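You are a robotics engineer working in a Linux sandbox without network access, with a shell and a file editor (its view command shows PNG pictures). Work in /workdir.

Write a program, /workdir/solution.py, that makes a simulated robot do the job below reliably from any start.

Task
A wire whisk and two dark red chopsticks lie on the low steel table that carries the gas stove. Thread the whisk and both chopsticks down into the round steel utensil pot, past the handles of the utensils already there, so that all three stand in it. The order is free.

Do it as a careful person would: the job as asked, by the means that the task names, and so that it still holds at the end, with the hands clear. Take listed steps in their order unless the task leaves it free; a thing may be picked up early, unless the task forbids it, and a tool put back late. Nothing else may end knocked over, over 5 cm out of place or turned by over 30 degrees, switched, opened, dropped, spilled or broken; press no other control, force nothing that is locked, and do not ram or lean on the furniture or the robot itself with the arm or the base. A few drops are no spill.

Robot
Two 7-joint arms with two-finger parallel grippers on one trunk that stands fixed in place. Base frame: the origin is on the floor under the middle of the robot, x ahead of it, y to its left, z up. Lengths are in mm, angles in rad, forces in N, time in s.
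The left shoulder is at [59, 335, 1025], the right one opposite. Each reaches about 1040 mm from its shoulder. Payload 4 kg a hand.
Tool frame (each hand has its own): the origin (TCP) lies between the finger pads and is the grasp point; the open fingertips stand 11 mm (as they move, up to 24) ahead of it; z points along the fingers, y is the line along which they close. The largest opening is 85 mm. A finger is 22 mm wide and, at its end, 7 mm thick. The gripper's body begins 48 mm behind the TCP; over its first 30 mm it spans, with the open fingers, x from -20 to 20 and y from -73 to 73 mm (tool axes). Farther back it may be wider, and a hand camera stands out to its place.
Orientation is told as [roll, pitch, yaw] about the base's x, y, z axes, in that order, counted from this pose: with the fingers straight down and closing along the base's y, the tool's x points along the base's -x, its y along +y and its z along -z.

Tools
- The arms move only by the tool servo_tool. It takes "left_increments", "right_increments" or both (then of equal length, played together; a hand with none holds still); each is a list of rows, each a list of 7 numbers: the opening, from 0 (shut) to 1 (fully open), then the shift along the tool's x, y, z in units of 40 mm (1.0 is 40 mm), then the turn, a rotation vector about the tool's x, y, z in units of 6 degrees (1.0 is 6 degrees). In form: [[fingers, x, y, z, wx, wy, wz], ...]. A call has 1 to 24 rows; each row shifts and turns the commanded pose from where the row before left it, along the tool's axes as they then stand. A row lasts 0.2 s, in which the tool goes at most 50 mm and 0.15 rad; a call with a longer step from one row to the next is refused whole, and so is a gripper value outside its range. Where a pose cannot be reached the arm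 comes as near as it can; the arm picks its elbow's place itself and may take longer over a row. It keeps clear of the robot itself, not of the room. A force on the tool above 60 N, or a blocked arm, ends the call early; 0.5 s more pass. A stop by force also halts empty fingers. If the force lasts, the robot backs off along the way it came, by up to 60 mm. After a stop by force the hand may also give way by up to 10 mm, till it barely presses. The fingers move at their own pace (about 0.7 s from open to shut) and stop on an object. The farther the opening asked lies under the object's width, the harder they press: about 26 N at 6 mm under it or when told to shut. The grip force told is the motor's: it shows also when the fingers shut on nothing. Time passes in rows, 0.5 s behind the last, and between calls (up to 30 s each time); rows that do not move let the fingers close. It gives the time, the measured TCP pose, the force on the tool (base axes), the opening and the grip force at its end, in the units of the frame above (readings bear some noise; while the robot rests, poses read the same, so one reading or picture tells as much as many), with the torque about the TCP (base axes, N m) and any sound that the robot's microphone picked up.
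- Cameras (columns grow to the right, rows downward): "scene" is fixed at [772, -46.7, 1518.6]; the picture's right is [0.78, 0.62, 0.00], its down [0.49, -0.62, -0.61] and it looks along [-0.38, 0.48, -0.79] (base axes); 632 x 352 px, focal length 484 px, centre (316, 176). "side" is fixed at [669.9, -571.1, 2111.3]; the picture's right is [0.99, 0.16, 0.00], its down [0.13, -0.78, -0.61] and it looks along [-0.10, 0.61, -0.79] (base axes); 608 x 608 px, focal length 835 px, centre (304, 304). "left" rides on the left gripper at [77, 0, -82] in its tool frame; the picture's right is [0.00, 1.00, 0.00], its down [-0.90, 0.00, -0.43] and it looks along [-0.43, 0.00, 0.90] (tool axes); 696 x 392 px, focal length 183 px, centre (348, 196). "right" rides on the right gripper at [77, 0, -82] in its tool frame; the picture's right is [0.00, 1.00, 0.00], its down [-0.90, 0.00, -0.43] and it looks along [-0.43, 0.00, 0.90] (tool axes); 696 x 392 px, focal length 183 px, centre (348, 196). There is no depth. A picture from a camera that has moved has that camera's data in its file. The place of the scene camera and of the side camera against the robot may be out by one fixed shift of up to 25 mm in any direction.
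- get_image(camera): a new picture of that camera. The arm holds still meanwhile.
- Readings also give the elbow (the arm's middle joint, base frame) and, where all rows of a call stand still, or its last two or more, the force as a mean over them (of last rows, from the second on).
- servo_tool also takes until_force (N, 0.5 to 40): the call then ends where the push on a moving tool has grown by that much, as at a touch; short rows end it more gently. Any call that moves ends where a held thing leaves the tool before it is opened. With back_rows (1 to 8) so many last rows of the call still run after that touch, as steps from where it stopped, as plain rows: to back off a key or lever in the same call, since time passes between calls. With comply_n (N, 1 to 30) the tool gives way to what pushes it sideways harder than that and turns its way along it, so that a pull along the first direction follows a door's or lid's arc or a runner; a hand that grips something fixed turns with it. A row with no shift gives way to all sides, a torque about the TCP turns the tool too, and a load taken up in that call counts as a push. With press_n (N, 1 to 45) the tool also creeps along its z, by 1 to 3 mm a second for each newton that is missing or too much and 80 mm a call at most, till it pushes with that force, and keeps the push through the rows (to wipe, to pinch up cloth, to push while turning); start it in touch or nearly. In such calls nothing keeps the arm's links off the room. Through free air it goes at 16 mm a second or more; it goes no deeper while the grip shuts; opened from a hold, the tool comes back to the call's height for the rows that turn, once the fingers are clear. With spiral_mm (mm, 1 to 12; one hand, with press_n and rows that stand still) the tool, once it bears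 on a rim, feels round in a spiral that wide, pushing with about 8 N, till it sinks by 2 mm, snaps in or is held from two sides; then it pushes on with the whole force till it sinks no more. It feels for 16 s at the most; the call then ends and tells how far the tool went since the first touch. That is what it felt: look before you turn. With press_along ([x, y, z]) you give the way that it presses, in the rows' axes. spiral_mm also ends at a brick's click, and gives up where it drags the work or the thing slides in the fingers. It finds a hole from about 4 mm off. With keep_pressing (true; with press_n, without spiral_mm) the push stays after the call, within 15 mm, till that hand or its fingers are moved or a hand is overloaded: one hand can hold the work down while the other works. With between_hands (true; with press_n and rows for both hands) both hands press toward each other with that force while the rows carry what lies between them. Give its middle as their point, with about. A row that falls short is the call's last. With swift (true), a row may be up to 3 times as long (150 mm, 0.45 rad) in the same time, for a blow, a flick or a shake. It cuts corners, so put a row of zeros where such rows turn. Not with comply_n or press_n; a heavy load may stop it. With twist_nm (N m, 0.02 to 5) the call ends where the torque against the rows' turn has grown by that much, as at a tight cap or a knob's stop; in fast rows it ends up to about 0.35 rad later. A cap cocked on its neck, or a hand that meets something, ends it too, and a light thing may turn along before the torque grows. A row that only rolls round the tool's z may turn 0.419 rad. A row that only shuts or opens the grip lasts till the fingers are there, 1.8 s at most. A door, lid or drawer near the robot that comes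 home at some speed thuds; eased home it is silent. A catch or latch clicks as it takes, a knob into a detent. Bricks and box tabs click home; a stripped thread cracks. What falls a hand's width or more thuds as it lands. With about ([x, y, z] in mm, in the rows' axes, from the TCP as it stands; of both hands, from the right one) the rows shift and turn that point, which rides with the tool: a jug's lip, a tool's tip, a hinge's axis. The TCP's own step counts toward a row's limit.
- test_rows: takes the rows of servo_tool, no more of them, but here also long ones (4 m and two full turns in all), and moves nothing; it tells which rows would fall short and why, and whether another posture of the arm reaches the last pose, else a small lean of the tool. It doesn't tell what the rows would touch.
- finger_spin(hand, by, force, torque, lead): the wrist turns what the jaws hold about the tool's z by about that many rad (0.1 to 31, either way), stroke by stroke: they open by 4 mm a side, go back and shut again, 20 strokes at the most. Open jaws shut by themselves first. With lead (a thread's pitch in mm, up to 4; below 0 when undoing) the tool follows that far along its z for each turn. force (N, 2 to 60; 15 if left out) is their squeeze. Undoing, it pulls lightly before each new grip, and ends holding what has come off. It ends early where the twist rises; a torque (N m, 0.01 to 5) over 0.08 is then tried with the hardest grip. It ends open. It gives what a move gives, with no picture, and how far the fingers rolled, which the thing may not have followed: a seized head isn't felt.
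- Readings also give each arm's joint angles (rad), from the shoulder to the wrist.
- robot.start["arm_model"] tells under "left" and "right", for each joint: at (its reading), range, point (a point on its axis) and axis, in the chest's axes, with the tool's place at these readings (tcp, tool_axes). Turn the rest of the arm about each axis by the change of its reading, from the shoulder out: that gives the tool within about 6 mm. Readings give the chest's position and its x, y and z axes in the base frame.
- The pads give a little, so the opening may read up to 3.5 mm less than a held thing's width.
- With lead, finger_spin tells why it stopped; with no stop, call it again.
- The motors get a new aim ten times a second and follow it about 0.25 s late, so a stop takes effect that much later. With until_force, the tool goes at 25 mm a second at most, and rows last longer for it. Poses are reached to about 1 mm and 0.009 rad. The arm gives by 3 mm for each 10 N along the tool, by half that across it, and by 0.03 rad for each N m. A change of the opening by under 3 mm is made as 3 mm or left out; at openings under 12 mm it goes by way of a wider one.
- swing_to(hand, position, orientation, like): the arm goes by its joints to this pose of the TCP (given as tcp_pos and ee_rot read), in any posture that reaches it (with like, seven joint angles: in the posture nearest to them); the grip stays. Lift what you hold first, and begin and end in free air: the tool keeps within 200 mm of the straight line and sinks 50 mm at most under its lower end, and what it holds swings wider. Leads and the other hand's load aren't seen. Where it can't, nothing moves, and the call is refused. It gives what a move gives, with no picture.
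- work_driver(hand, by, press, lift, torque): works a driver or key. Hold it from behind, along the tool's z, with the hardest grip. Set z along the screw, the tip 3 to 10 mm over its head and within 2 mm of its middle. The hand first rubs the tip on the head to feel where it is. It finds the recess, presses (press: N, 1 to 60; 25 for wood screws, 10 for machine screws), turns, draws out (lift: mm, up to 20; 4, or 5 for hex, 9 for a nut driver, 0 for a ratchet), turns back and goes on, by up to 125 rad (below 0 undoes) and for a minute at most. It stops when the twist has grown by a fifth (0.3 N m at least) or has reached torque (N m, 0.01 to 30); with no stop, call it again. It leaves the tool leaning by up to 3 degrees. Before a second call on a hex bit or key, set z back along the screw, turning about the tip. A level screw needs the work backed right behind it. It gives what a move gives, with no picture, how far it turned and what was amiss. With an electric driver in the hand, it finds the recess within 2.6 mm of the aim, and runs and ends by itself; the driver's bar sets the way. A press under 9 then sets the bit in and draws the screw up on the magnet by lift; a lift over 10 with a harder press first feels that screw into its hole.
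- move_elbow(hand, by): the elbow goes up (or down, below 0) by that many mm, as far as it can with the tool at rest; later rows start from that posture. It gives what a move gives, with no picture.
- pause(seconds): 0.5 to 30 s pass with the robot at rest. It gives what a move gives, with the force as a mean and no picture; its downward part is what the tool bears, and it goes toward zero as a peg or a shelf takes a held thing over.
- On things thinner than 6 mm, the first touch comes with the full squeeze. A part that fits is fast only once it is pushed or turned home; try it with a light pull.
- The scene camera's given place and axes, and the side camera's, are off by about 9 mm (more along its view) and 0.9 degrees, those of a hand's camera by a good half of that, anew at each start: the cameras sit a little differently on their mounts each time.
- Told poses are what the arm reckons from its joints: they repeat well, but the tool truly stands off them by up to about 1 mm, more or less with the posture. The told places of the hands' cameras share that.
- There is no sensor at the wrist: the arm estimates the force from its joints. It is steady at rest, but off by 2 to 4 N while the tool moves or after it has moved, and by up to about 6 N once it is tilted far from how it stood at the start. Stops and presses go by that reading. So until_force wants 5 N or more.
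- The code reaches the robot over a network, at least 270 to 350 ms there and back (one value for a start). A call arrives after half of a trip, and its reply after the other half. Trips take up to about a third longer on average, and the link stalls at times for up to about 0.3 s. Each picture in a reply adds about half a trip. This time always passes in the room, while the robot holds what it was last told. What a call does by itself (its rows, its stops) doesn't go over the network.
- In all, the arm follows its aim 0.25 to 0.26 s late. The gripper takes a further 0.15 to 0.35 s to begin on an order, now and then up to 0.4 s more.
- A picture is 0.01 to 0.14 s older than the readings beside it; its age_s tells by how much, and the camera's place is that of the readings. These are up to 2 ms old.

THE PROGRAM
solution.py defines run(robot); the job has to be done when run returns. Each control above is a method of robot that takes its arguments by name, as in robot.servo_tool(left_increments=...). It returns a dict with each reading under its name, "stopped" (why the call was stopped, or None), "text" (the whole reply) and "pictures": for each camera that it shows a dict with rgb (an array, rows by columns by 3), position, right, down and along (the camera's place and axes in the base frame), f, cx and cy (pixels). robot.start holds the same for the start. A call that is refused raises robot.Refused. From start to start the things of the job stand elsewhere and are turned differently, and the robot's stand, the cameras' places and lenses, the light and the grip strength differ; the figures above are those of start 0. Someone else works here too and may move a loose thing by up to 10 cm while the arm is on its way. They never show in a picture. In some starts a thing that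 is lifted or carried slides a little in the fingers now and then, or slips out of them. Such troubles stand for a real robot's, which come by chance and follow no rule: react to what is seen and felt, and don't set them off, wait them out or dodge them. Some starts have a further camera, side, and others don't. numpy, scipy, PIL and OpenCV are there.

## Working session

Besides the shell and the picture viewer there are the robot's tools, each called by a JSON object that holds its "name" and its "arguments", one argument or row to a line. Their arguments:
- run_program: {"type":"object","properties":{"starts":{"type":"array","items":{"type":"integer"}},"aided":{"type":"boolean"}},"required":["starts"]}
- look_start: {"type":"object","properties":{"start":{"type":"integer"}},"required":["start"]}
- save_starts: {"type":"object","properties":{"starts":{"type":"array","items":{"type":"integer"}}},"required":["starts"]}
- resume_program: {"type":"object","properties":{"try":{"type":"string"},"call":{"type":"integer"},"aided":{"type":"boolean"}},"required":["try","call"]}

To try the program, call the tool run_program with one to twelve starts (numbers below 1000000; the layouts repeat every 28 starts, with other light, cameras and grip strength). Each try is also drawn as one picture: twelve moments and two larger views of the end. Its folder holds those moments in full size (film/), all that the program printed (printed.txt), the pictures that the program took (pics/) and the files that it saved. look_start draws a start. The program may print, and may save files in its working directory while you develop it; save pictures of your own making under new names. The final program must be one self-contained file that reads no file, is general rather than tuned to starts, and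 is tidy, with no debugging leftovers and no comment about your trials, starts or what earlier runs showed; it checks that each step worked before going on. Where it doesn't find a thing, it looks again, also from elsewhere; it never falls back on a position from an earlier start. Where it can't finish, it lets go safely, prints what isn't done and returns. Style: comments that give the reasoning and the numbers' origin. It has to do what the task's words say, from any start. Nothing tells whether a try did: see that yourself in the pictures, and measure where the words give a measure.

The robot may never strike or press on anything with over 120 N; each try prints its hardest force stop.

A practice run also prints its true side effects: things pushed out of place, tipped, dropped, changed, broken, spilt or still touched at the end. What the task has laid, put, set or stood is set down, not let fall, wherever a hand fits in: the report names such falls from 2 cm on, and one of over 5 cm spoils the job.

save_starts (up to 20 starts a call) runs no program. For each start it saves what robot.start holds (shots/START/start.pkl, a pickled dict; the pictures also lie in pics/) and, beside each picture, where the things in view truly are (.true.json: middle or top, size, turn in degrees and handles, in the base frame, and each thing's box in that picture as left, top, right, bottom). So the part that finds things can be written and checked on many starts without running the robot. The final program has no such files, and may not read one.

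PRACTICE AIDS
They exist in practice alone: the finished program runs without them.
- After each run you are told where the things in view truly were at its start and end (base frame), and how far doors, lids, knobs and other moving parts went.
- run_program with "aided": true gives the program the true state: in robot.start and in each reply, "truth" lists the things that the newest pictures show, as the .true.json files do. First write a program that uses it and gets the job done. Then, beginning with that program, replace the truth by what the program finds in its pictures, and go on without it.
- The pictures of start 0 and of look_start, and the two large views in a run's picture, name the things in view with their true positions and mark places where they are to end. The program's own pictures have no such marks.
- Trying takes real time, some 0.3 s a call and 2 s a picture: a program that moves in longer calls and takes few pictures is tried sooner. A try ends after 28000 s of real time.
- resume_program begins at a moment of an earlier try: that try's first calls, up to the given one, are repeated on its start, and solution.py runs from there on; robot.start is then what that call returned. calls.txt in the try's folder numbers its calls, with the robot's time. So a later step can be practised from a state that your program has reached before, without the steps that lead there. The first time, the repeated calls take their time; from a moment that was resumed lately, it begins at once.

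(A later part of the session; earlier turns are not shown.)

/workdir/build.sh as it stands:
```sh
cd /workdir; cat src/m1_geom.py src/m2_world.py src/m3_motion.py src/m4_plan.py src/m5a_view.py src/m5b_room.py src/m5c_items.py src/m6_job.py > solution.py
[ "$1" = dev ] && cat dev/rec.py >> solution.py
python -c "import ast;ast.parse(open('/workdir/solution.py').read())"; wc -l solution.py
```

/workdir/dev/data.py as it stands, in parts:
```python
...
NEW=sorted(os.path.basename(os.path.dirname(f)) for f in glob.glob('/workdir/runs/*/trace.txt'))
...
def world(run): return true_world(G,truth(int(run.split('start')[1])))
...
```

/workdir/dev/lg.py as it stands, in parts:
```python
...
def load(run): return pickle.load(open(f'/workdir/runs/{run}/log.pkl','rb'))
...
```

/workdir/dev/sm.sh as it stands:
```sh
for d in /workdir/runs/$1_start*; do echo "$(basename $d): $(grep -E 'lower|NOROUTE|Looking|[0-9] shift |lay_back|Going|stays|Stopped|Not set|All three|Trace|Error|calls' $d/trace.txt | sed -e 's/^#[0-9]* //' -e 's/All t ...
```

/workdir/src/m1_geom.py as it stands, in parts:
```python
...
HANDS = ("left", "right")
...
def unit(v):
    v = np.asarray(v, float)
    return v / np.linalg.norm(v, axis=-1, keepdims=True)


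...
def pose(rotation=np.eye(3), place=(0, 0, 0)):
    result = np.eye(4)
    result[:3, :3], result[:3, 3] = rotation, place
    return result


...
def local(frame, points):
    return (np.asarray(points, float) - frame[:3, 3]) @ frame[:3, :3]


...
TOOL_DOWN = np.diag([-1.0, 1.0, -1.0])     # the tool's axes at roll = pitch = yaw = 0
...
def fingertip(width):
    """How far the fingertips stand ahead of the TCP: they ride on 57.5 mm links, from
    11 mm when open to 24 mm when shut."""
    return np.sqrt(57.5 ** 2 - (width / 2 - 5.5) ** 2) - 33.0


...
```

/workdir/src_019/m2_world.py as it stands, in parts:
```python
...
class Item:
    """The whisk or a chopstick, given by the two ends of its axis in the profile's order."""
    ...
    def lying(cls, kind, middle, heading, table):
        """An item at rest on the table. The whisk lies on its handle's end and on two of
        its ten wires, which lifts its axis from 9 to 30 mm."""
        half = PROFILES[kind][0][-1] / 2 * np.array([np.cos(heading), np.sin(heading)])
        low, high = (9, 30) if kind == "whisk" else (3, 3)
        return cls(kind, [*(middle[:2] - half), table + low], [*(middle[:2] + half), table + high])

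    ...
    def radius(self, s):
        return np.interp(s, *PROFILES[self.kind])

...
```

{"name": "run_program", "arguments": {
  "starts": [2012,2013,2014,2015,2016,2017,2018,2019,2020,2021,2022,2023],
  "aided": true
}}

```text
start 2012: the program ran to its end; ended at 589 s after 231 calls; force stops 0; side effects: none; picture: runs/030_start2012/film.png
truly, at the start (base frame, mm): whisk middle [692.0, 276.0, 707.0], turned -166.0 degrees; red lacquer chopstick middle [772.0, -10.0, 683.0], turned 168.0 degrees; red lacquer chopstick middle [630.0, 80.0, 683.0], turned 0.0 degrees; near burner knob middle [532.0, 495.0, 789.0], turned to 0.0 degrees (shut 0.0, open 160.0); black wok middle [712.0, 436.0, 912.0], turned -132.0 degrees; glass wok lid middle [765.0, 495.0, 984.0], turned 0.0 degrees; steel worktop first drawer middle [750.0, -375.0, 648.0], slid to 0.0 (shut 0.0, open 464.0)
truly, at the end (base frame, mm): whisk middle [939.0, 244.0, 819.0], turned 32.0 degrees; red lacquer chopstick middle [911.0, 238.0, 781.0], turned 73.0 degrees; red lacquer chopstick middle [903.0, 243.0, 786.0], turned -111.0 degrees; near burner knob middle [532.0, 495.0, 789.0], turned to 0.0 degrees (shut 0.0, open 160.0)
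truly, parts that move: near burner knob turns from 0 (shut) to 160 (open) degrees: 0 at the start, 0 to 0 on the way, 0 at the end; steel worktop first drawer slides from 0 (shut) to 464 (open) mm: 0 at the start, 0 to 0 on the way, 0 at the end; steel worktop first left door turns from 0 (shut) to 92 (open) degrees: 0 at the start, 0 to 0 on the way, 0 at the end

start 2013: the program ran to its end; ended at 654 s after 268 calls; force stops 0; side effects: none; picture: runs/030_start2013/film.png
truly, at the start (base frame, mm): whisk middle [695.0, 89.0, 707.0], turned 177.0 degrees; red lacquer chopstick middle [630.0, -150.0, 683.0], turned 0.0 degrees; red lacquer chopstick middle [630.0, -70.0, 683.0], turned 0.0 degrees; near burner knob middle [532.0, 345.0, 789.0], turned to 0.0 degrees (shut 0.0, open 160.0); black wok middle [712.0, 286.0, 912.0], turned -132.0 degrees; glass wok lid middle [765.0, 345.0, 984.0], turned 0.0 degrees; steel worktop first drawer middle [750.0, -525.0, 648.0], slid to 0.0 (shut 0.0, open 464.0); slotted wooden block middle [845.0, -65.0, 750.0], turned 0.0 degrees; steel skimmer middle [916.0, 20.0, 811.0], turned 64.0 degrees; steel ladle middle [932.0, 18.0, 820.0], turned 60.0 degrees
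truly, at the end (base frame, mm): whisk middle [941.0, 96.0, 820.0], turned 20.0 degrees; red lacquer chopstick middle [916.0, 87.0, 782.0], turned 61.0 degrees; red lacquer chopstick middle [912.0, 95.0, 783.0], turned -120.0 degrees
truly, parts that move: near burner knob turns from 0 (shut) to 160 (open) degrees: 0 at the start, 0 to 0 on the way, 0 at the end; steel worktop first drawer slides from 0 (shut) to 464 (open) mm: 0 at the start, 0 to 0 on the way, 0 at the end; steel worktop first left door turns from 0 (shut) to 92 (open) degrees: 0 at the start, 0 to 0 on the way, 0 at the end

start 2014: the program ran to its end; ended at 656 s after 267 calls; force stops 0; side effects: none; picture: runs/030_start2014/film.png
truly, at the start (base frame, mm): whisk middle [652.0, 29.0, 707.0], turned 25.0 degrees; red lacquer chopstick middle [717.0, -222.0, 683.0], turned -177.0 degrees; red lacquer chopstick middle [630.0, -120.0, 683.0], turned 0.0 degrees; near burner knob middle [532.0, 295.0, 789.0], turned to 0.0 degrees (shut 0.0, open 160.0); black wok middle [712.0, 236.0, 912.0], turned -132.0 degrees; glass wok lid middle [765.0, 295.0, 984.0], turned 0.0 degrees; slotted wooden block middle [845.0, -115.0, 750.0], turned 0.0 degrees; steel worktop first drawer middle [750.0, -575.0, 648.0], slid to 0.0 (shut 0.0, open 464.0); steel skimmer middle [916.0, -30.0, 811.0], turned 64.0 degrees; steel ladle middle [932.0, -32.0, 820.0], turned 60.0 degrees
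truly, at the end (base frame, mm): whisk middle [943.0, 55.0, 813.0], turned 27.0 degrees; red lacquer chopstick middle [903.0, 39.0, 785.0], turned 72.0 degrees; red lacquer chopstick middle [911.0, 35.0, 781.0], turned -104.0 degrees; far burner knob middle [532.0, 630.0, 789.0], turned to 0.0 degrees (shut 0.0, open 160.0)
truly, parts that move: near burner knob turns from 0 (shut) to 160 (open) degrees: 0 at the start, 0 to 0 on the way, 0 at the end; steel worktop first drawer slides from 0 (shut) to 464 (open) mm: 0 at the start, 0 to 0 on the way, 0 at the end; far burner knob turns from 0 (shut) to 160 (open) degrees: 0 at the start, 0 to 0 on the way, 0 at the end

start 2015: the program ran to its end; ended at 588 s after 240 calls; force stops 0; side effects: none; picture: runs/030_start2015/film.png
truly, at the start (base frame, mm): whisk middle [680.0, -20.0, 707.0], turned 0.0 degrees; red lacquer chopstick middle [748.0, -204.0, 683.0], turned 14.0 degrees; red lacquer chopstick middle [630.0, -120.0, 683.0], turned 0.0 degrees; near burner knob middle [532.0, 295.0, 789.0], turned to 0.0 degrees (shut 0.0, open 160.0); black wok middle [712.0, 236.0, 912.0], turned -132.0 degrees; glass wok lid middle [765.0, 295.0, 984.0], turned 0.0 degrees; slotted wooden block middle [845.0, -115.0, 750.0], turned 0.0 degrees; steel skimmer middle [916.0, -30.0, 811.0], turned 64.0 degrees; steel ladle middle [932.0, -32.0, 820.0], turned 60.0 degrees
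truly, at the end (base frame, mm): whisk middle [939.0, 44.0, 819.0], turned 31.0 degrees; red lacquer chopstick middle [916.0, 33.0, 784.0], turned -120.0 degrees; red lacquer chopstick middle [903.0, 43.0, 786.0], turned -112.0 degrees; far burner knob middle [532.0, 630.0, 789.0], turned to 0.0 degrees (shut 0.0, open 160.0)
truly, parts that move: near burner knob turns from 0 (shut) to 160 (open) degrees: 0 at the start, 0 to 0 on the way, 0 at the end; far burner knob turns from 0 (shut) to 160 (open) degrees: 0 at the start, 0 to 0 on the way, 0 at the end; steel worktop first drawer slides from 0 (shut) to 464 (open) mm: 0 at the start, 0 to 0 on the way, 0 at the end

start 2016: the program ran to its end; ended at 640 s after 254 calls; force stops 0; side effects: none; picture: runs/030_start2016/film.png
truly, at the start (base frame, mm): whisk middle [450.0, 417.0, 707.0], turned -6.0 degrees; utensil pot top [686.0, 636.0, 684.0], turned 45.0 degrees; red lacquer chopstick middle [622.0, 269.0, 683.0], turned 45.0 degrees; red lacquer chopstick middle [566.0, 325.0, 683.0], turned 45.0 degrees; black wok middle [372.0, 635.0, 912.0], turned -87.0 degrees; glass wok lid middle [368.0, 714.0, 984.0], turned 45.0 degrees; steel ladle middle [717.0, 601.0, 820.0], turned 105.0 degrees; steel skimmer middle [704.0, 591.0, 811.0], turned 109.0 degrees; steel wok turner middle [728.0, 619.0, 826.0], turned 104.0 degrees; steel utensil pot middle [686.0, 636.0, 755.0], turned 45.0 degrees; slotted wooden block middle [714.0, 481.0, 750.0], turned 45.0 degrees; near burner knob middle [203.0, 549.0, 789.0], turned to 0.0 degrees (shut 0.0, open 160.0)
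truly, at the end (base frame, mm): whisk middle [661.0, 658.0, 818.0], turned 76.0 degrees; red lacquer chopstick middle [646.0, 629.0, 785.0], turned -60.0 degrees; red lacquer chopstick middle [656.0, 633.0, 780.0], turned -56.0 degrees; glass wok lid middle [368.0, 714.0, 984.0], turned 45.0 degrees; black wok middle [372.0, 635.0, 912.0], turned -87.0 degrees; near burner knob middle [203.0, 549.0, 789.0], turned to 0.0 degrees (shut 0.0, open 160.0); steel ladle middle [717.0, 601.0, 820.0], turned 105.0 degrees; steel skimmer middle [705.0, 592.0, 811.0], turned 110.0 degrees; steel wok turner middle [728.0, 619.0, 826.0], turned 104.0 degrees
truly, parts that move: near burner knob turns from 0 (shut) to 160 (open) degrees: 0 at the start, 0 to 0 on the way, 0 at the end; steel worktop first drawer slides from 0 (shut) to 464 (open) mm: 0 at the start, 0 to 0 on the way, 0 at the end

start 2017: the program ran to its end; ended at 580 s after 241 calls; force stops 0; side effects: none; picture: runs/030_start2017/film.png
truly, at the start (base frame, mm): whisk middle [646.0, -15.0, 707.0], turned -177.0 degrees; utensil pot top [935.0, 15.0, 684.0], turned 0.0 degrees; red lacquer chopstick middle [706.0, -199.0, 683.0], turned 0.0 degrees; red lacquer chopstick middle [630.0, -120.0, 683.0], turned 0.0 degrees; near burner knob middle [532.0, 295.0, 789.0], turned to 0.0 degrees (shut 0.0, open 160.0); black wok middle [712.0, 236.0, 912.0], turned -132.0 degrees; glass wok lid middle [765.0, 295.0, 984.0], turned 0.0 degrees; slotted wooden block middle [845.0, -115.0, 750.0], turned 0.0 degrees
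truly, at the end (base frame, mm): whisk middle [939.0, 44.0, 819.0], turned 30.0 degrees; utensil pot top [935.0, 15.0, 684.0], turned 0.0 degrees; red lacquer chopstick middle [906.0, 41.0, 784.0], turned -110.0 degrees; red lacquer chopstick middle [913.0, 35.0, 780.0], turned -105.0 degrees; far burner knob middle [532.0, 630.0, 789.0], turned to 0.0 degrees (shut 0.0, open 160.0)
truly, parts that move: near burner knob turns from 0 (shut) to 160 (open) degrees: 0 at the start, 0 to 0 on the way, 0 at the end; far burner knob turns from 0 (shut) to 160 (open) degrees: 0 at the start, 0 to 0 on the way, 0 at the end; steel worktop first drawer slides from 0 (shut) to 464 (open) mm: 0 at the start, 0 to 0 on the way, 0 at the end; steel worktop first left door turns from 0 (shut) to 92 (open) degrees: 0 at the start, 0 to 0 on the way, 0 at the end

start 2018: the program ran to its end; ended at 604 s after 247 calls; force stops 0; side effects: none; picture: runs/030_start2018/film.png
truly, at the start (base frame, mm): whisk middle [680.0, -70.0, 707.0], turned 0.0 degrees; red lacquer chopstick middle [685.0, -252.0, 683.0], turned 167.0 degrees; red lacquer chopstick middle [630.0, -170.0, 683.0], turned 0.0 degrees; near burner knob middle [532.0, 245.0, 789.0], turned to 0.0 degrees (shut 0.0, open 160.0); black wok middle [712.0, 186.0, 912.0], turned -132.0 degrees; glass wok lid middle [765.0, 245.0, 984.0], turned 0.0 degrees; steel worktop first drawer middle [750.0, -625.0, 648.0], slid to 0.0 (shut 0.0, open 464.0)
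truly, at the end (base frame, mm): whisk middle [934.0, -2.0, 819.0], turned 29.0 degrees; red lacquer chopstick middle [905.0, -10.0, 784.0], turned 71.0 degrees; red lacquer chopstick middle [919.0, -22.0, 789.0], turned -135.0 degrees; far burner knob middle [532.0, 580.0, 789.0], turned to 0.0 degrees (shut 0.0, open 160.0)
truly, parts that move: near burner knob turns from 0 (shut) to 160 (open) degrees: 0 at the start, 0 to 0 on the way, 0 at the end; steel worktop first drawer slides from 0 (shut) to 464 (open) mm: 0 at the start, 0 to 0 on the way, 0 at the end; far burner knob turns from 0 (shut) to 160 (open) degrees: 0 at the start, 0 to 0 on the way, 0 at the end; steel worktop first left door turns from 0 (shut) to 92 (open) degrees: 0 at the start, 0 to 0 on the way, 0 at the end

start 2019: the program ran to its end; ended at 592 s after 241 calls; force stops 0; side effects: none; picture: runs/030_start2019/film.png
truly, at the start (base frame, mm): whisk middle [740.0, 51.0, 707.0], turned -5.0 degrees; red lacquer chopstick middle [759.0, -211.0, 683.0], turned 7.0 degrees; red lacquer chopstick middle [680.0, -120.0, 683.0], turned 0.0 degrees; near burner knob middle [582.0, 295.0, 789.0], turned to 0.0 degrees (shut 0.0, open 160.0); black wok middle [762.0, 236.0, 912.0], turned -132.0 degrees; glass wok lid middle [815.0, 295.0, 984.0], turned 0.0 degrees; slotted wooden block middle [895.0, -115.0, 750.0], turned 0.0 degrees
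truly, at the end (base frame, mm): whisk middle [984.0, 48.0, 819.0], turned 29.0 degrees; red lacquer chopstick middle [966.0, 23.0, 787.0], turned -129.0 degrees; red lacquer chopstick middle [963.0, 36.0, 786.0], turned -124.0 degrees
truly, parts that move: near burner knob turns from 0 (shut) to 160 (open) degrees: 0 at the start, 0 to 0 on the way, 0 at the end; far burner knob turns from 0 (shut) to 160 (open) degrees: 0 at the start, 0 to 0 on the way, 0 at the end; steel worktop first drawer slides from 0 (shut) to 464 (open) mm: 0 at the start, 0 to 0 on the way, 0 at the end; steel worktop first left door turns from 0 (shut) to 92 (open) degrees: 0 at the start, 0 to 0 on the way, 0 at the end

start 2020: the program ran to its end; ended at 551 s after 227 calls; force stops 0; side effects: none; picture: runs/030_start2020/film.png
truly, at the start (base frame, mm): whisk middle [634.0, 82.0, 707.0], turned -167.0 degrees; red lacquer chopstick middle [647.0, -139.0, 683.0], turned -3.0 degrees; red lacquer chopstick middle [630.0, -70.0, 683.0], turned 0.0 degrees; near burner knob middle [532.0, 345.0, 789.0], turned to 0.0 degrees (shut 0.0, open 160.0); black wok middle [712.0, 286.0, 912.0], turned -132.0 degrees; glass wok lid middle [765.0, 345.0, 984.0], turned 0.0 degrees
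truly, at the end (base frame, mm): whisk middle [940.0, 94.0, 819.0], turned 28.0 degrees; red lacquer chopstick middle [912.0, 89.0, 781.0], turned -112.0 degrees; red lacquer chopstick middle [905.0, 94.0, 786.0], turned -115.0 degrees
truly, parts that move: near burner knob turns from 0 (shut) to 160 (open) degrees: 0 at the start, 0 to 0 on the way, 0 at the end; steel worktop first drawer slides from 0 (shut) to 464 (open) mm: 0 at the start, 0 to 0 on the way, 0 at the end

start 2021: the program ran to its end; ended at 635 s after 255 calls; force stops 0; side effects: none; picture: runs/030_start2021/film.png
truly, at the start (base frame, mm): whisk middle [680.0, 80.0, 707.0], turned 0.0 degrees; utensil pot top [935.0, 115.0, 684.0], turned 0.0 degrees; red lacquer chopstick middle [630.0, -100.0, 683.0], turned 0.0 degrees; red lacquer chopstick middle [645.0, 168.0, 683.0], turned -166.0 degrees; near burner knob middle [532.0, 395.0, 789.0], turned to 0.0 degrees (shut 0.0, open 160.0); black wok middle [712.0, 336.0, 912.0], turned -132.0 degrees; glass wok lid middle [765.0, 395.0, 984.0], turned 0.0 degrees; slotted wooden block middle [845.0, -15.0, 750.0], turned 0.0 degrees
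truly, at the end (base frame, mm): whisk middle [935.0, 148.0, 819.0], turned 26.0 degrees; utensil pot top [935.0, 115.0, 684.0], turned 0.0 degrees; red lacquer chopstick middle [906.0, 141.0, 784.0], turned -112.0 degrees; red lacquer chopstick middle [914.0, 136.0, 780.0], turned 75.0 degrees
truly, parts that move: near burner knob turns from 0 (shut) to 160 (open) degrees: 0 at the start, 0 to 0 on the way, 0 at the end; steel worktop first drawer slides from 0 (shut) to 464 (open) mm: 0 at the start, 0 to 0 on the way, 0 at the end; steel worktop first left door turns from 0 (shut) to 92 (open) degrees: 0 at the start, 0 to 0 on the way, 0 at the end

start 2022: the program ran to its end; ended at 676 s after 271 calls; force stops 0; side effects: none; picture: runs/030_start2022/film.png
truly, at the start (base frame, mm): whisk middle [680.0, -70.0, 707.0], turned 0.0 degrees; utensil pot top [935.0, -35.0, 684.0], turned 0.0 degrees; red lacquer chopstick middle [716.0, -271.0, 683.0], turned -176.0 degrees; red lacquer chopstick middle [705.0, 7.0, 683.0], turned 178.0 degrees; black wok middle [712.0, 186.0, 912.0], turned -132.0 degrees; near burner knob middle [532.0, 245.0, 789.0], turned to 0.0 degrees (shut 0.0, open 160.0); glass wok lid middle [765.0, 245.0, 984.0], turned 0.0 degrees
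truly, at the end (base frame, mm): whisk middle [941.0, -1.0, 820.0], turned 16.0 degrees; utensil pot top [935.0, -35.0, 684.0], turned 0.0 degrees; red lacquer chopstick middle [919.0, -12.0, 782.0], turned 56.0 degrees; red lacquer chopstick middle [914.0, -2.0, 784.0], turned 54.0 degrees; far burner knob middle [532.0, 580.0, 789.0], turned to 0.0 degrees (shut 0.0, open 160.0)
truly, parts that move: near burner knob turns from 0 (shut) to 160 (open) degrees: 0 at the start, 0 to 0 on the way, 0 at the end; far burner knob turns from 0 (shut) to 160 (open) degrees: 0 at the start, 0 to 0 on the way, 0 at the end; steel worktop first drawer slides from 0 (shut) to 464 (open) mm: 0 at the start, 0 to 0 on the way, 0 at the end; steel worktop first left door turns from 0 (shut) to 92 (open) degrees: 0 at the start, 0 to 0 on the way, 0 at the end

start 2023: the program ran to its end; ended at 664 s after 263 calls; force stops 0; side effects: none; picture: runs/030_start2023/film.png
truly, at the start (base frame, mm): whisk middle [656.0, 29.0, 707.0], turned -58.0 degrees; red lacquer chopstick middle [680.0, -150.0, 683.0], turned 0.0 degrees; red lacquer chopstick middle [775.0, -126.0, 683.0], turned -180.0 degrees; near burner knob middle [582.0, 345.0, 789.0], turned to 0.0 degrees (shut 0.0, open 160.0); black wok middle [762.0, 286.0, 912.0], turned -132.0 degrees; glass wok lid middle [815.0, 345.0, 984.0], turned 0.0 degrees; slotted wooden block middle [895.0, -65.0, 750.0], turned 0.0 degrees; steel worktop first drawer middle [800.0, -525.0, 648.0], slid to 0.0 (shut 0.0, open 464.0)
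truly, at the end (base frame, mm): whisk middle [990.0, 99.0, 820.0], turned 15.0 degrees; red lacquer chopstick middle [970.0, 86.0, 781.0], turned -121.0 degrees; red lacquer chopstick middle [966.0, 93.0, 782.0], turned 59.0 degrees
truly, parts that move: near burner knob turns from 0 (shut) to 160 (open) degrees: 0 at the start, 0 to 0 on the way, 0 at the end; steel worktop first drawer slides from 0 (shut) to 464 (open) mm: 0 at the start, 0 to 0 on the way, 0 at the end; far burner knob turns from 0 (shut) to 160 (open) degrees: 0 at the start, 0 to 0 on the way, 0 at the end
```

```bash
cd /workdir; sh dev/sm.sh 030 | sed -e 's/ch\[\[[^|]*//g' | cut -c1-260; cd dev; python sw2.py | grep "^030"
```

```text
030_start2012: lower -19.2|Looking again: the table is not where it was seen.|lower -0.7|lower -1.9|OK|calls 232 t 588.9 cpu 54|
030_start2013: Looking again: the whisk is no longer where it was.|lower -2.5|lower 1.5|shift |lower -0.4|OK|calls 269 t 653.6 cpu 62|
030_start2014: Looking again: the whisk is no longer where it was.|lower -13.1|lower 1.0|shift |lower -0.4|OK|calls 267 t 655.9 cpu 59|
030_start2015: lower -1.4|lower 1.1|shift |lower 1.1|OK|calls 240 t 587.5 cpu 57|
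030_start2016: lower -17.3|lower 0.3|shift |lower 3.0|OK|calls 255 t 640.2 cpu 61|
030_start2017: lower -6.1|lower 0.2|shift |lower 1.7|OK|calls 241 t 579.7 cpu 59|
030_start2018: lower -3.5|lower 0.5|Looking again: the fingers shut to 0.0 mm on the chopstick.|lower 0.3|OK|calls 246 t 603.6 cpu 54|
030_start2019: lower -1.2|lower -1.0|shift |lower -1.3|OK|calls 240 t 591.4 cpu 53|
030_start2020: lower -10.1|lower 0.4|lower 0.2|OK|calls 227 t 550.9 cpu 52|
030_start2021: lower -9.4|lower 2.0|shift |lower -0.0|OK|calls 256 t 634.8 cpu 60|
030_start2022: lower -2.8|shift |lower -1.5|shift |lower -5.3|OK|calls 272 t 675.7 cpu 66|
030_start2023: lower 1.1|lower 4.9|shift |shift |lower 0.1|OK|calls 264 t 664.3 cpu 63|
030 2019 r F21 r+18 w45.2>45.2 s0 ok p-7: 0 1 2 0 1 1 1 2
030 2013 l F25 r-18 w40.4>40.0 s0 ok p10: 0 0 0 0 0 0 0 -0
030 2014 l F26 r-18 w44.4>40.8 s0 ok p-4: 6 6 6 6 6 6 6 7
030 2017 r F28 r-18 w43.6>42.2 s0 ok p12: -1 0 -0 -0 0 -0 -0 -0
030 2022 r F32 r+18 w41.3>41.3 s0 ok p-1: 0 -0 -0 0 -0 0 -0 0
030 2012 l F36 r-18 w45.5>38.9 s0 ok p11: -1 4 4 4 4 4 3 3
030 2018 r F38 r+18 w40.8>40.8 s0 ok p-1: 0 -1 -0 -0 0 0 -0 0
030 2015 l F41 r-18 w44.5>44.5 s0 ok p5: 0 -0 -0 -1 0 0 0 0
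030 2016 l F42 r+18 w43.6>39.2 s0 ok p11: 24 24 25 24 24 24 24 24
030 2020 l F43 r-18 w44.4>41.5 s0 ok p11: 3 3 3 14 14 14 14 14
030 2023 r F43 r+18 w46.0>44.7 s0 ok p5: -1 -0 -0 -0 -0 0 -0 0
030 2021 l F43 r+18 w41.3>38.4 s0 ok p-7: -0 0 1 1 1 1 1 1
```

```bash
cd /workdir/dev; cat > sw3.py <<'EOF'
from data import *
out=[]
for run in NEW:
    if int(run[:3])<15 or run[:3] in('020','025') or not os.path.exists('/workdir/runs/%s/log.pkl'%run): continue
    L=load(run)
    def TT(r,h): return pose(Rotation.from_euler('xyz',r[h+'_ee_rot']).as_matrix()@TOOL_DOWN,r[h+'_tcp_pos'])
    def wh(r):
        t=[t for t in r.get('truth',[]) if t['name']=='whisk']; return t[0] if t else None
    for i,(n,kw,r) in enumerate(L):
        for h in HANDS:
            k=h+'_increments'
            if k in kw and kw[k][0]==[0.0]*7 and 30<r[h+'_width']<58 and wh(L[i-1][2]) and wh(L[i+1][2]) and wh(r):
                T=TT(r,h); t0=wh(L[i-1][2]); it=Item.lying('whisk',np.array(t0['centre']),np.radians(t0['yaw']),680)
                e=local(T,it.ends); f=(-11-e[0,0])/(e[1,0]-e[0,0]); p=e[0]+f*(e[1]-e[0]); s=f*289
                def ang(r):
                    t=wh(r); T=TT(r,h); d=unit(local(T,t['handles'][0])-local(T,t['centre'])); return np.degrees(np.arctan2(d[2],d[0]))
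                W=world(run); w=r[h+'_width']
                out.append((ang(L[i+1][2])-ang(r),run[:3]+' '+run[9:].ljust(4),h[0],'F%.0f'%r[h+'_gripper_force'],'roll%+3.0f'%np.degrees(np.arcsin(T[2,1])),'p%+3.0f'%np.degrees(np.arctan2(e[0,2]-e[1,2],e[0,0]-e[1,0])),'s%.0f'%s,'y%+.1f'%(p[1]*np.sign(T[2,1])),'yaw%+.1f'%np.degrees(np.arcsin((e[0,1]-e[1,1])/289)),'d%.1f'%(fingertip(w)-p[2]),'w%.1f'%w,'ratio%.3f'%(w/2/it.radius(s)),'x%.0f'%local(W.bay,it.ends)[:,0].min(),'cz',t0['centre'][2],t0['size'],t0['tilt']))
for o in sorted(out)[::-1][:34]: print('%3.0f'%o[0],*o[1:])
EOF
python sw3.py
```

```text
 30 019 52   l F24 roll-18 p+24 s206 y-0.7 yaw+0.9 d15.2 w43.9 ratio0.967 x52 cz 707.0 [289.0, 56.0, 53.0] 0
 28 016 23   r F26 roll +0 p+24 s210 y+2.3 yaw+2.2 d13.9 w48.1 ratio1.024 x-77 cz 708.0 [289.0, 56.0, 53.0] 35
 26 016 19   l F29 roll +0 p-12 s210 y-0.0 yaw+0.9 d13.3 w47.2 ratio1.010 x49 cz 707.0 [289.0, 56.0, 53.0] 0
 24 030 2016 l F42 roll+18 p +6 s207 y-0.7 yaw+1.8 d12.0 w43.6 ratio0.953 x22 cz 707.0 [289.0, 56.0, 53.0] 0
 15 019 59   r F35 roll+18 p-11 s198 y+2.5 yaw+0.7 d7.1 w41.6 ratio0.970 x46 cz 707.0 [289.0, 56.0, 53.0] 0
  7 017 40   r F19 roll+18 p-13 s199 y-1.4 yaw-2.7 d8.4 w41.2 ratio0.958 x56 cz 703.0 [289.0, 56.0, 53.0] 72
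  6 016 26   r F24 roll+18 p-12 s207 y+1.7 yaw+1.0 d8.0 w44.4 ratio0.966 x21 cz 707.0 [289.0, 56.0, 53.0] 0
  6 030 2014 l F26 roll-18 p -0 s207 y+3.7 yaw-0.4 d10.4 w44.4 ratio0.968 x35 cz 693.0 [289.0, 56.0, 53.0] 172
  5 017 29   r F39 roll-18 p+13 s208 y-1.5 yaw-2.0 d14.0 w44.8 ratio0.967 x-4 cz 706.0 [289.0, 56.0, 53.0] 36
  3 022 146  r F31 roll+17 p-12 s199 y-3.8 yaw+2.1 d9.0 w41.6 ratio0.966 x36 cz 707.0 [289.0, 56.0, 53.0] 0
  3 015 0    l F26 roll+18 p+13 s205 y+1.1 yaw+4.8 d13.6 w43.5 ratio0.967 x26 cz 699.0 [289.0, 56.0, 53.0] 108
  3 030 2020 l F43 roll-18 p +6 s207 y+0.1 yaw+0.1 d13.3 w44.4 ratio0.966 x-7 cz 707.0 [289.0, 56.0, 53.0] 4
  3 017 29   r F39 roll-18 p+14 s207 y+1.0 yaw-5.6 d13.2 w44.4 ratio0.971 x-15 cz 701.0 [289.0, 56.0, 53.0] 105
  2 017 32   l F28 roll-18 p+12 s210 y-0.2 yaw+0.1 d15.4 w45.5 ratio0.973 x-7 cz 707.0 [289.0, 56.0, 53.0] 4
  2 017 31   r F32 roll+18 p-12 s209 y+3.7 yaw-0.1 d6.2 w44.6 ratio0.958 x46 cz 707.0 [289.0, 56.0, 53.0] 0
  2 015 15   r F25 roll-18 p+13 s208 y+2.4 yaw-2.2 d13.0 w44.4 ratio0.960 x-12 cz 707.0 [289.0, 56.0, 53.0] 37
  1 021 110  r F31 roll+18 p-11 s206 y+1.0 yaw+4.0 d7.7 w44.1 ratio0.970 x20 cz 701.0 [289.0, 56.0, 53.0] 72
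  1 017 37   r F29 roll-18 p+12 s208 y-2.5 yaw+0.2 d14.4 w44.8 ratio0.968 x-10 cz 707.0 [289.0, 56.0, 53.0] 2
  0 016 22   r F28 roll+18 p-11 s197 y-3.9 yaw+3.1 d9.5 w40.9 ratio0.969 x77 cz 707.0 [289.0, 56.0, 53.0] 0
  0 016 21   r F32 roll+18 p -0 s198 y+1.8 yaw+0.1 d10.1 w40.9 ratio0.956 x31 cz 707.0 [289.0, 56.0, 53.0] 0
  0 030 2019 r F21 roll+18 p-12 s210 y+1.2 yaw+0.7 d6.4 w45.2 ratio0.966 x46 cz 707.0 [289.0, 56.0, 53.0] 0
  0 016 27   r F43 roll+18 p-11 s197 y-4.1 yaw+2.8 d9.9 w41.1 ratio0.974 x36 cz 707.0 [289.0, 56.0, 53.0] 0
  0 022 146  r F32 roll-18 p-13 s208 y+2.8 yaw+1.6 d6.7 w44.8 ratio0.970 x62 cz 707.0 [289.0, 56.0, 53.0] 0
  0 016 25   l F43 roll-18 p+12 s207 y-0.9 yaw+0.1 d12.8 w43.9 ratio0.959 x51 cz 707.0 [289.0, 56.0, 53.0] 0
  0 015 17   r F26 roll-18 p+13 s197 y+1.6 yaw-1.4 d12.5 w40.7 ratio0.959 x65 cz 706.0 [289.0, 56.0, 53.0] 36
  0 017 38   r F29 roll-18 p+12 s209 y-0.9 yaw-0.6 d14.6 w45.0 ratio0.967 x38 cz 707.0 [289.0, 56.0, 53.0] 0
  0 030 2013 l F25 roll-18 p +5 s197 y+0.1 yaw+2.5 d12.7 w40.4 ratio0.956 x-0 cz 707.0 [289.0, 56.0, 53.0] 0
  0 015 0    l F26 roll+18 p+12 s205 y+1.2 yaw+0.9 d13.2 w43.5 ratio0.965 x37 cz 707.0 [289.0, 56.0, 53.0] 0
  0 030 2022 r F32 roll+18 p -5 s199 y-1.6 yaw+1.8 d9.3 w41.3 ratio0.962 x36 cz 707.0 [289.0, 56.0, 53.0] 0
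  0 030 2018 r F38 roll+18 p -6 s198 y+3.3 yaw+0.0 d7.4 w40.8 ratio0.957 x36 cz 707.0 [289.0, 56.0, 53.0] 0
  0 021 128  r F28 roll-18 p+12 s206 y-0.3 yaw-0.1 d13.1 w43.9 ratio0.963 x35 cz 707.0 [289.0, 56.0, 53.0] 0
  0 030 2015 l F41 roll-18 p -0 s208 y+0.3 yaw+1.6 d12.3 w44.5 ratio0.965 x36 cz 707.0 [289.0, 56.0, 53.0] 0
 -0 021 128  r F27 roll-18 p+12 s205 y+0.1 yaw+0.0 d12.6 w43.6 ratio0.963 x48 cz 707.0 [289.0, 56.0, 53.0] 0
 -0 030 2021 l F43 roll+18 p-11 s197 y-2.6 yaw+2.8 d8.8 w41.3 ratio0.977 x36 cz 707.0 [289.0, 56.0, 53.0] 0
```

```bash
cd /workdir && sh build.sh && python3 -c "import ast;ast.parse(open('solution.py').read())" && wc solution.py && grep -n -i -E "truth|rec\.py|debug|open\(|imwrite|start ?[0-9]|trial|earlier run" solution.py; sed -n 1,60p solution.py
```

```text
1559 solution.py
 1559 10559 81053 solution.py
729:    def in_the_open(after):
738:        found = in_the_open(after) and clear_grips(world, after, (item,))
"""Stands the whisk and both chopsticks in the utensil pot beside the stove.

1. The pictures at hand give the table's place roughly. Each hand camera then tours the table, is
   calibrated from its own pictures, and places the table, the knife block and the pot.
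2. A survey finds what lies on the table. One item is gripped near the end that will be up; where no
   hand fits in for that, the item is first pushed or drawn into the open.
3. The hand turns the item upright over the pot, while the other hand's camera checks where its lower
   end is. It is felt down past the handles to the pot's floor, and only there let go.
4. A new survey follows every step, whether it worked or not, till nothing is left on the table.
"""
import collections
import copy
import itertools

import cv2
import numpy as np
from scipy import optimize
from scipy.spatial.transform import Rotation

HANDS = ("left", "right")
WANTED = collections.Counter(whisk=1, chopstick=2)
X, Y, Z = np.eye(3)
RNG = np.random.default_rng(0)


# ---------------------------------------------------------------- geometry
# Lengths are in mm. A pose is a 4 x 4 matrix, in the base frame unless said otherwise.

def unit(v):
    v = np.asarray(v, float)
    return v / np.linalg.norm(v, axis=-1, keepdims=True)


def turn(axis, degrees):
    return Rotation.from_rotvec(unit(axis) * np.radians(degrees)).as_matrix()


def pose(rotation=np.eye(3), place=(0, 0, 0)):
    result = np.eye(4)
    result[:3, :3], result[:3, 3] = rotation, place
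    return result


def upright(place, yaw):
    return pose(turn(Z, yaw), place)


def axes(z, x_hint):
    """The rotation with this z axis whose x axis is nearest to the hint."""
    z = unit(z)
    x = unit(x_hint - z * np.dot(x_hint, z))
    return np.column_stack([x, np.cross(z, x), z])


def shifted(frame, step):
    result = np.array(frame)
    result[..., :3, 3] += step
    return result
```

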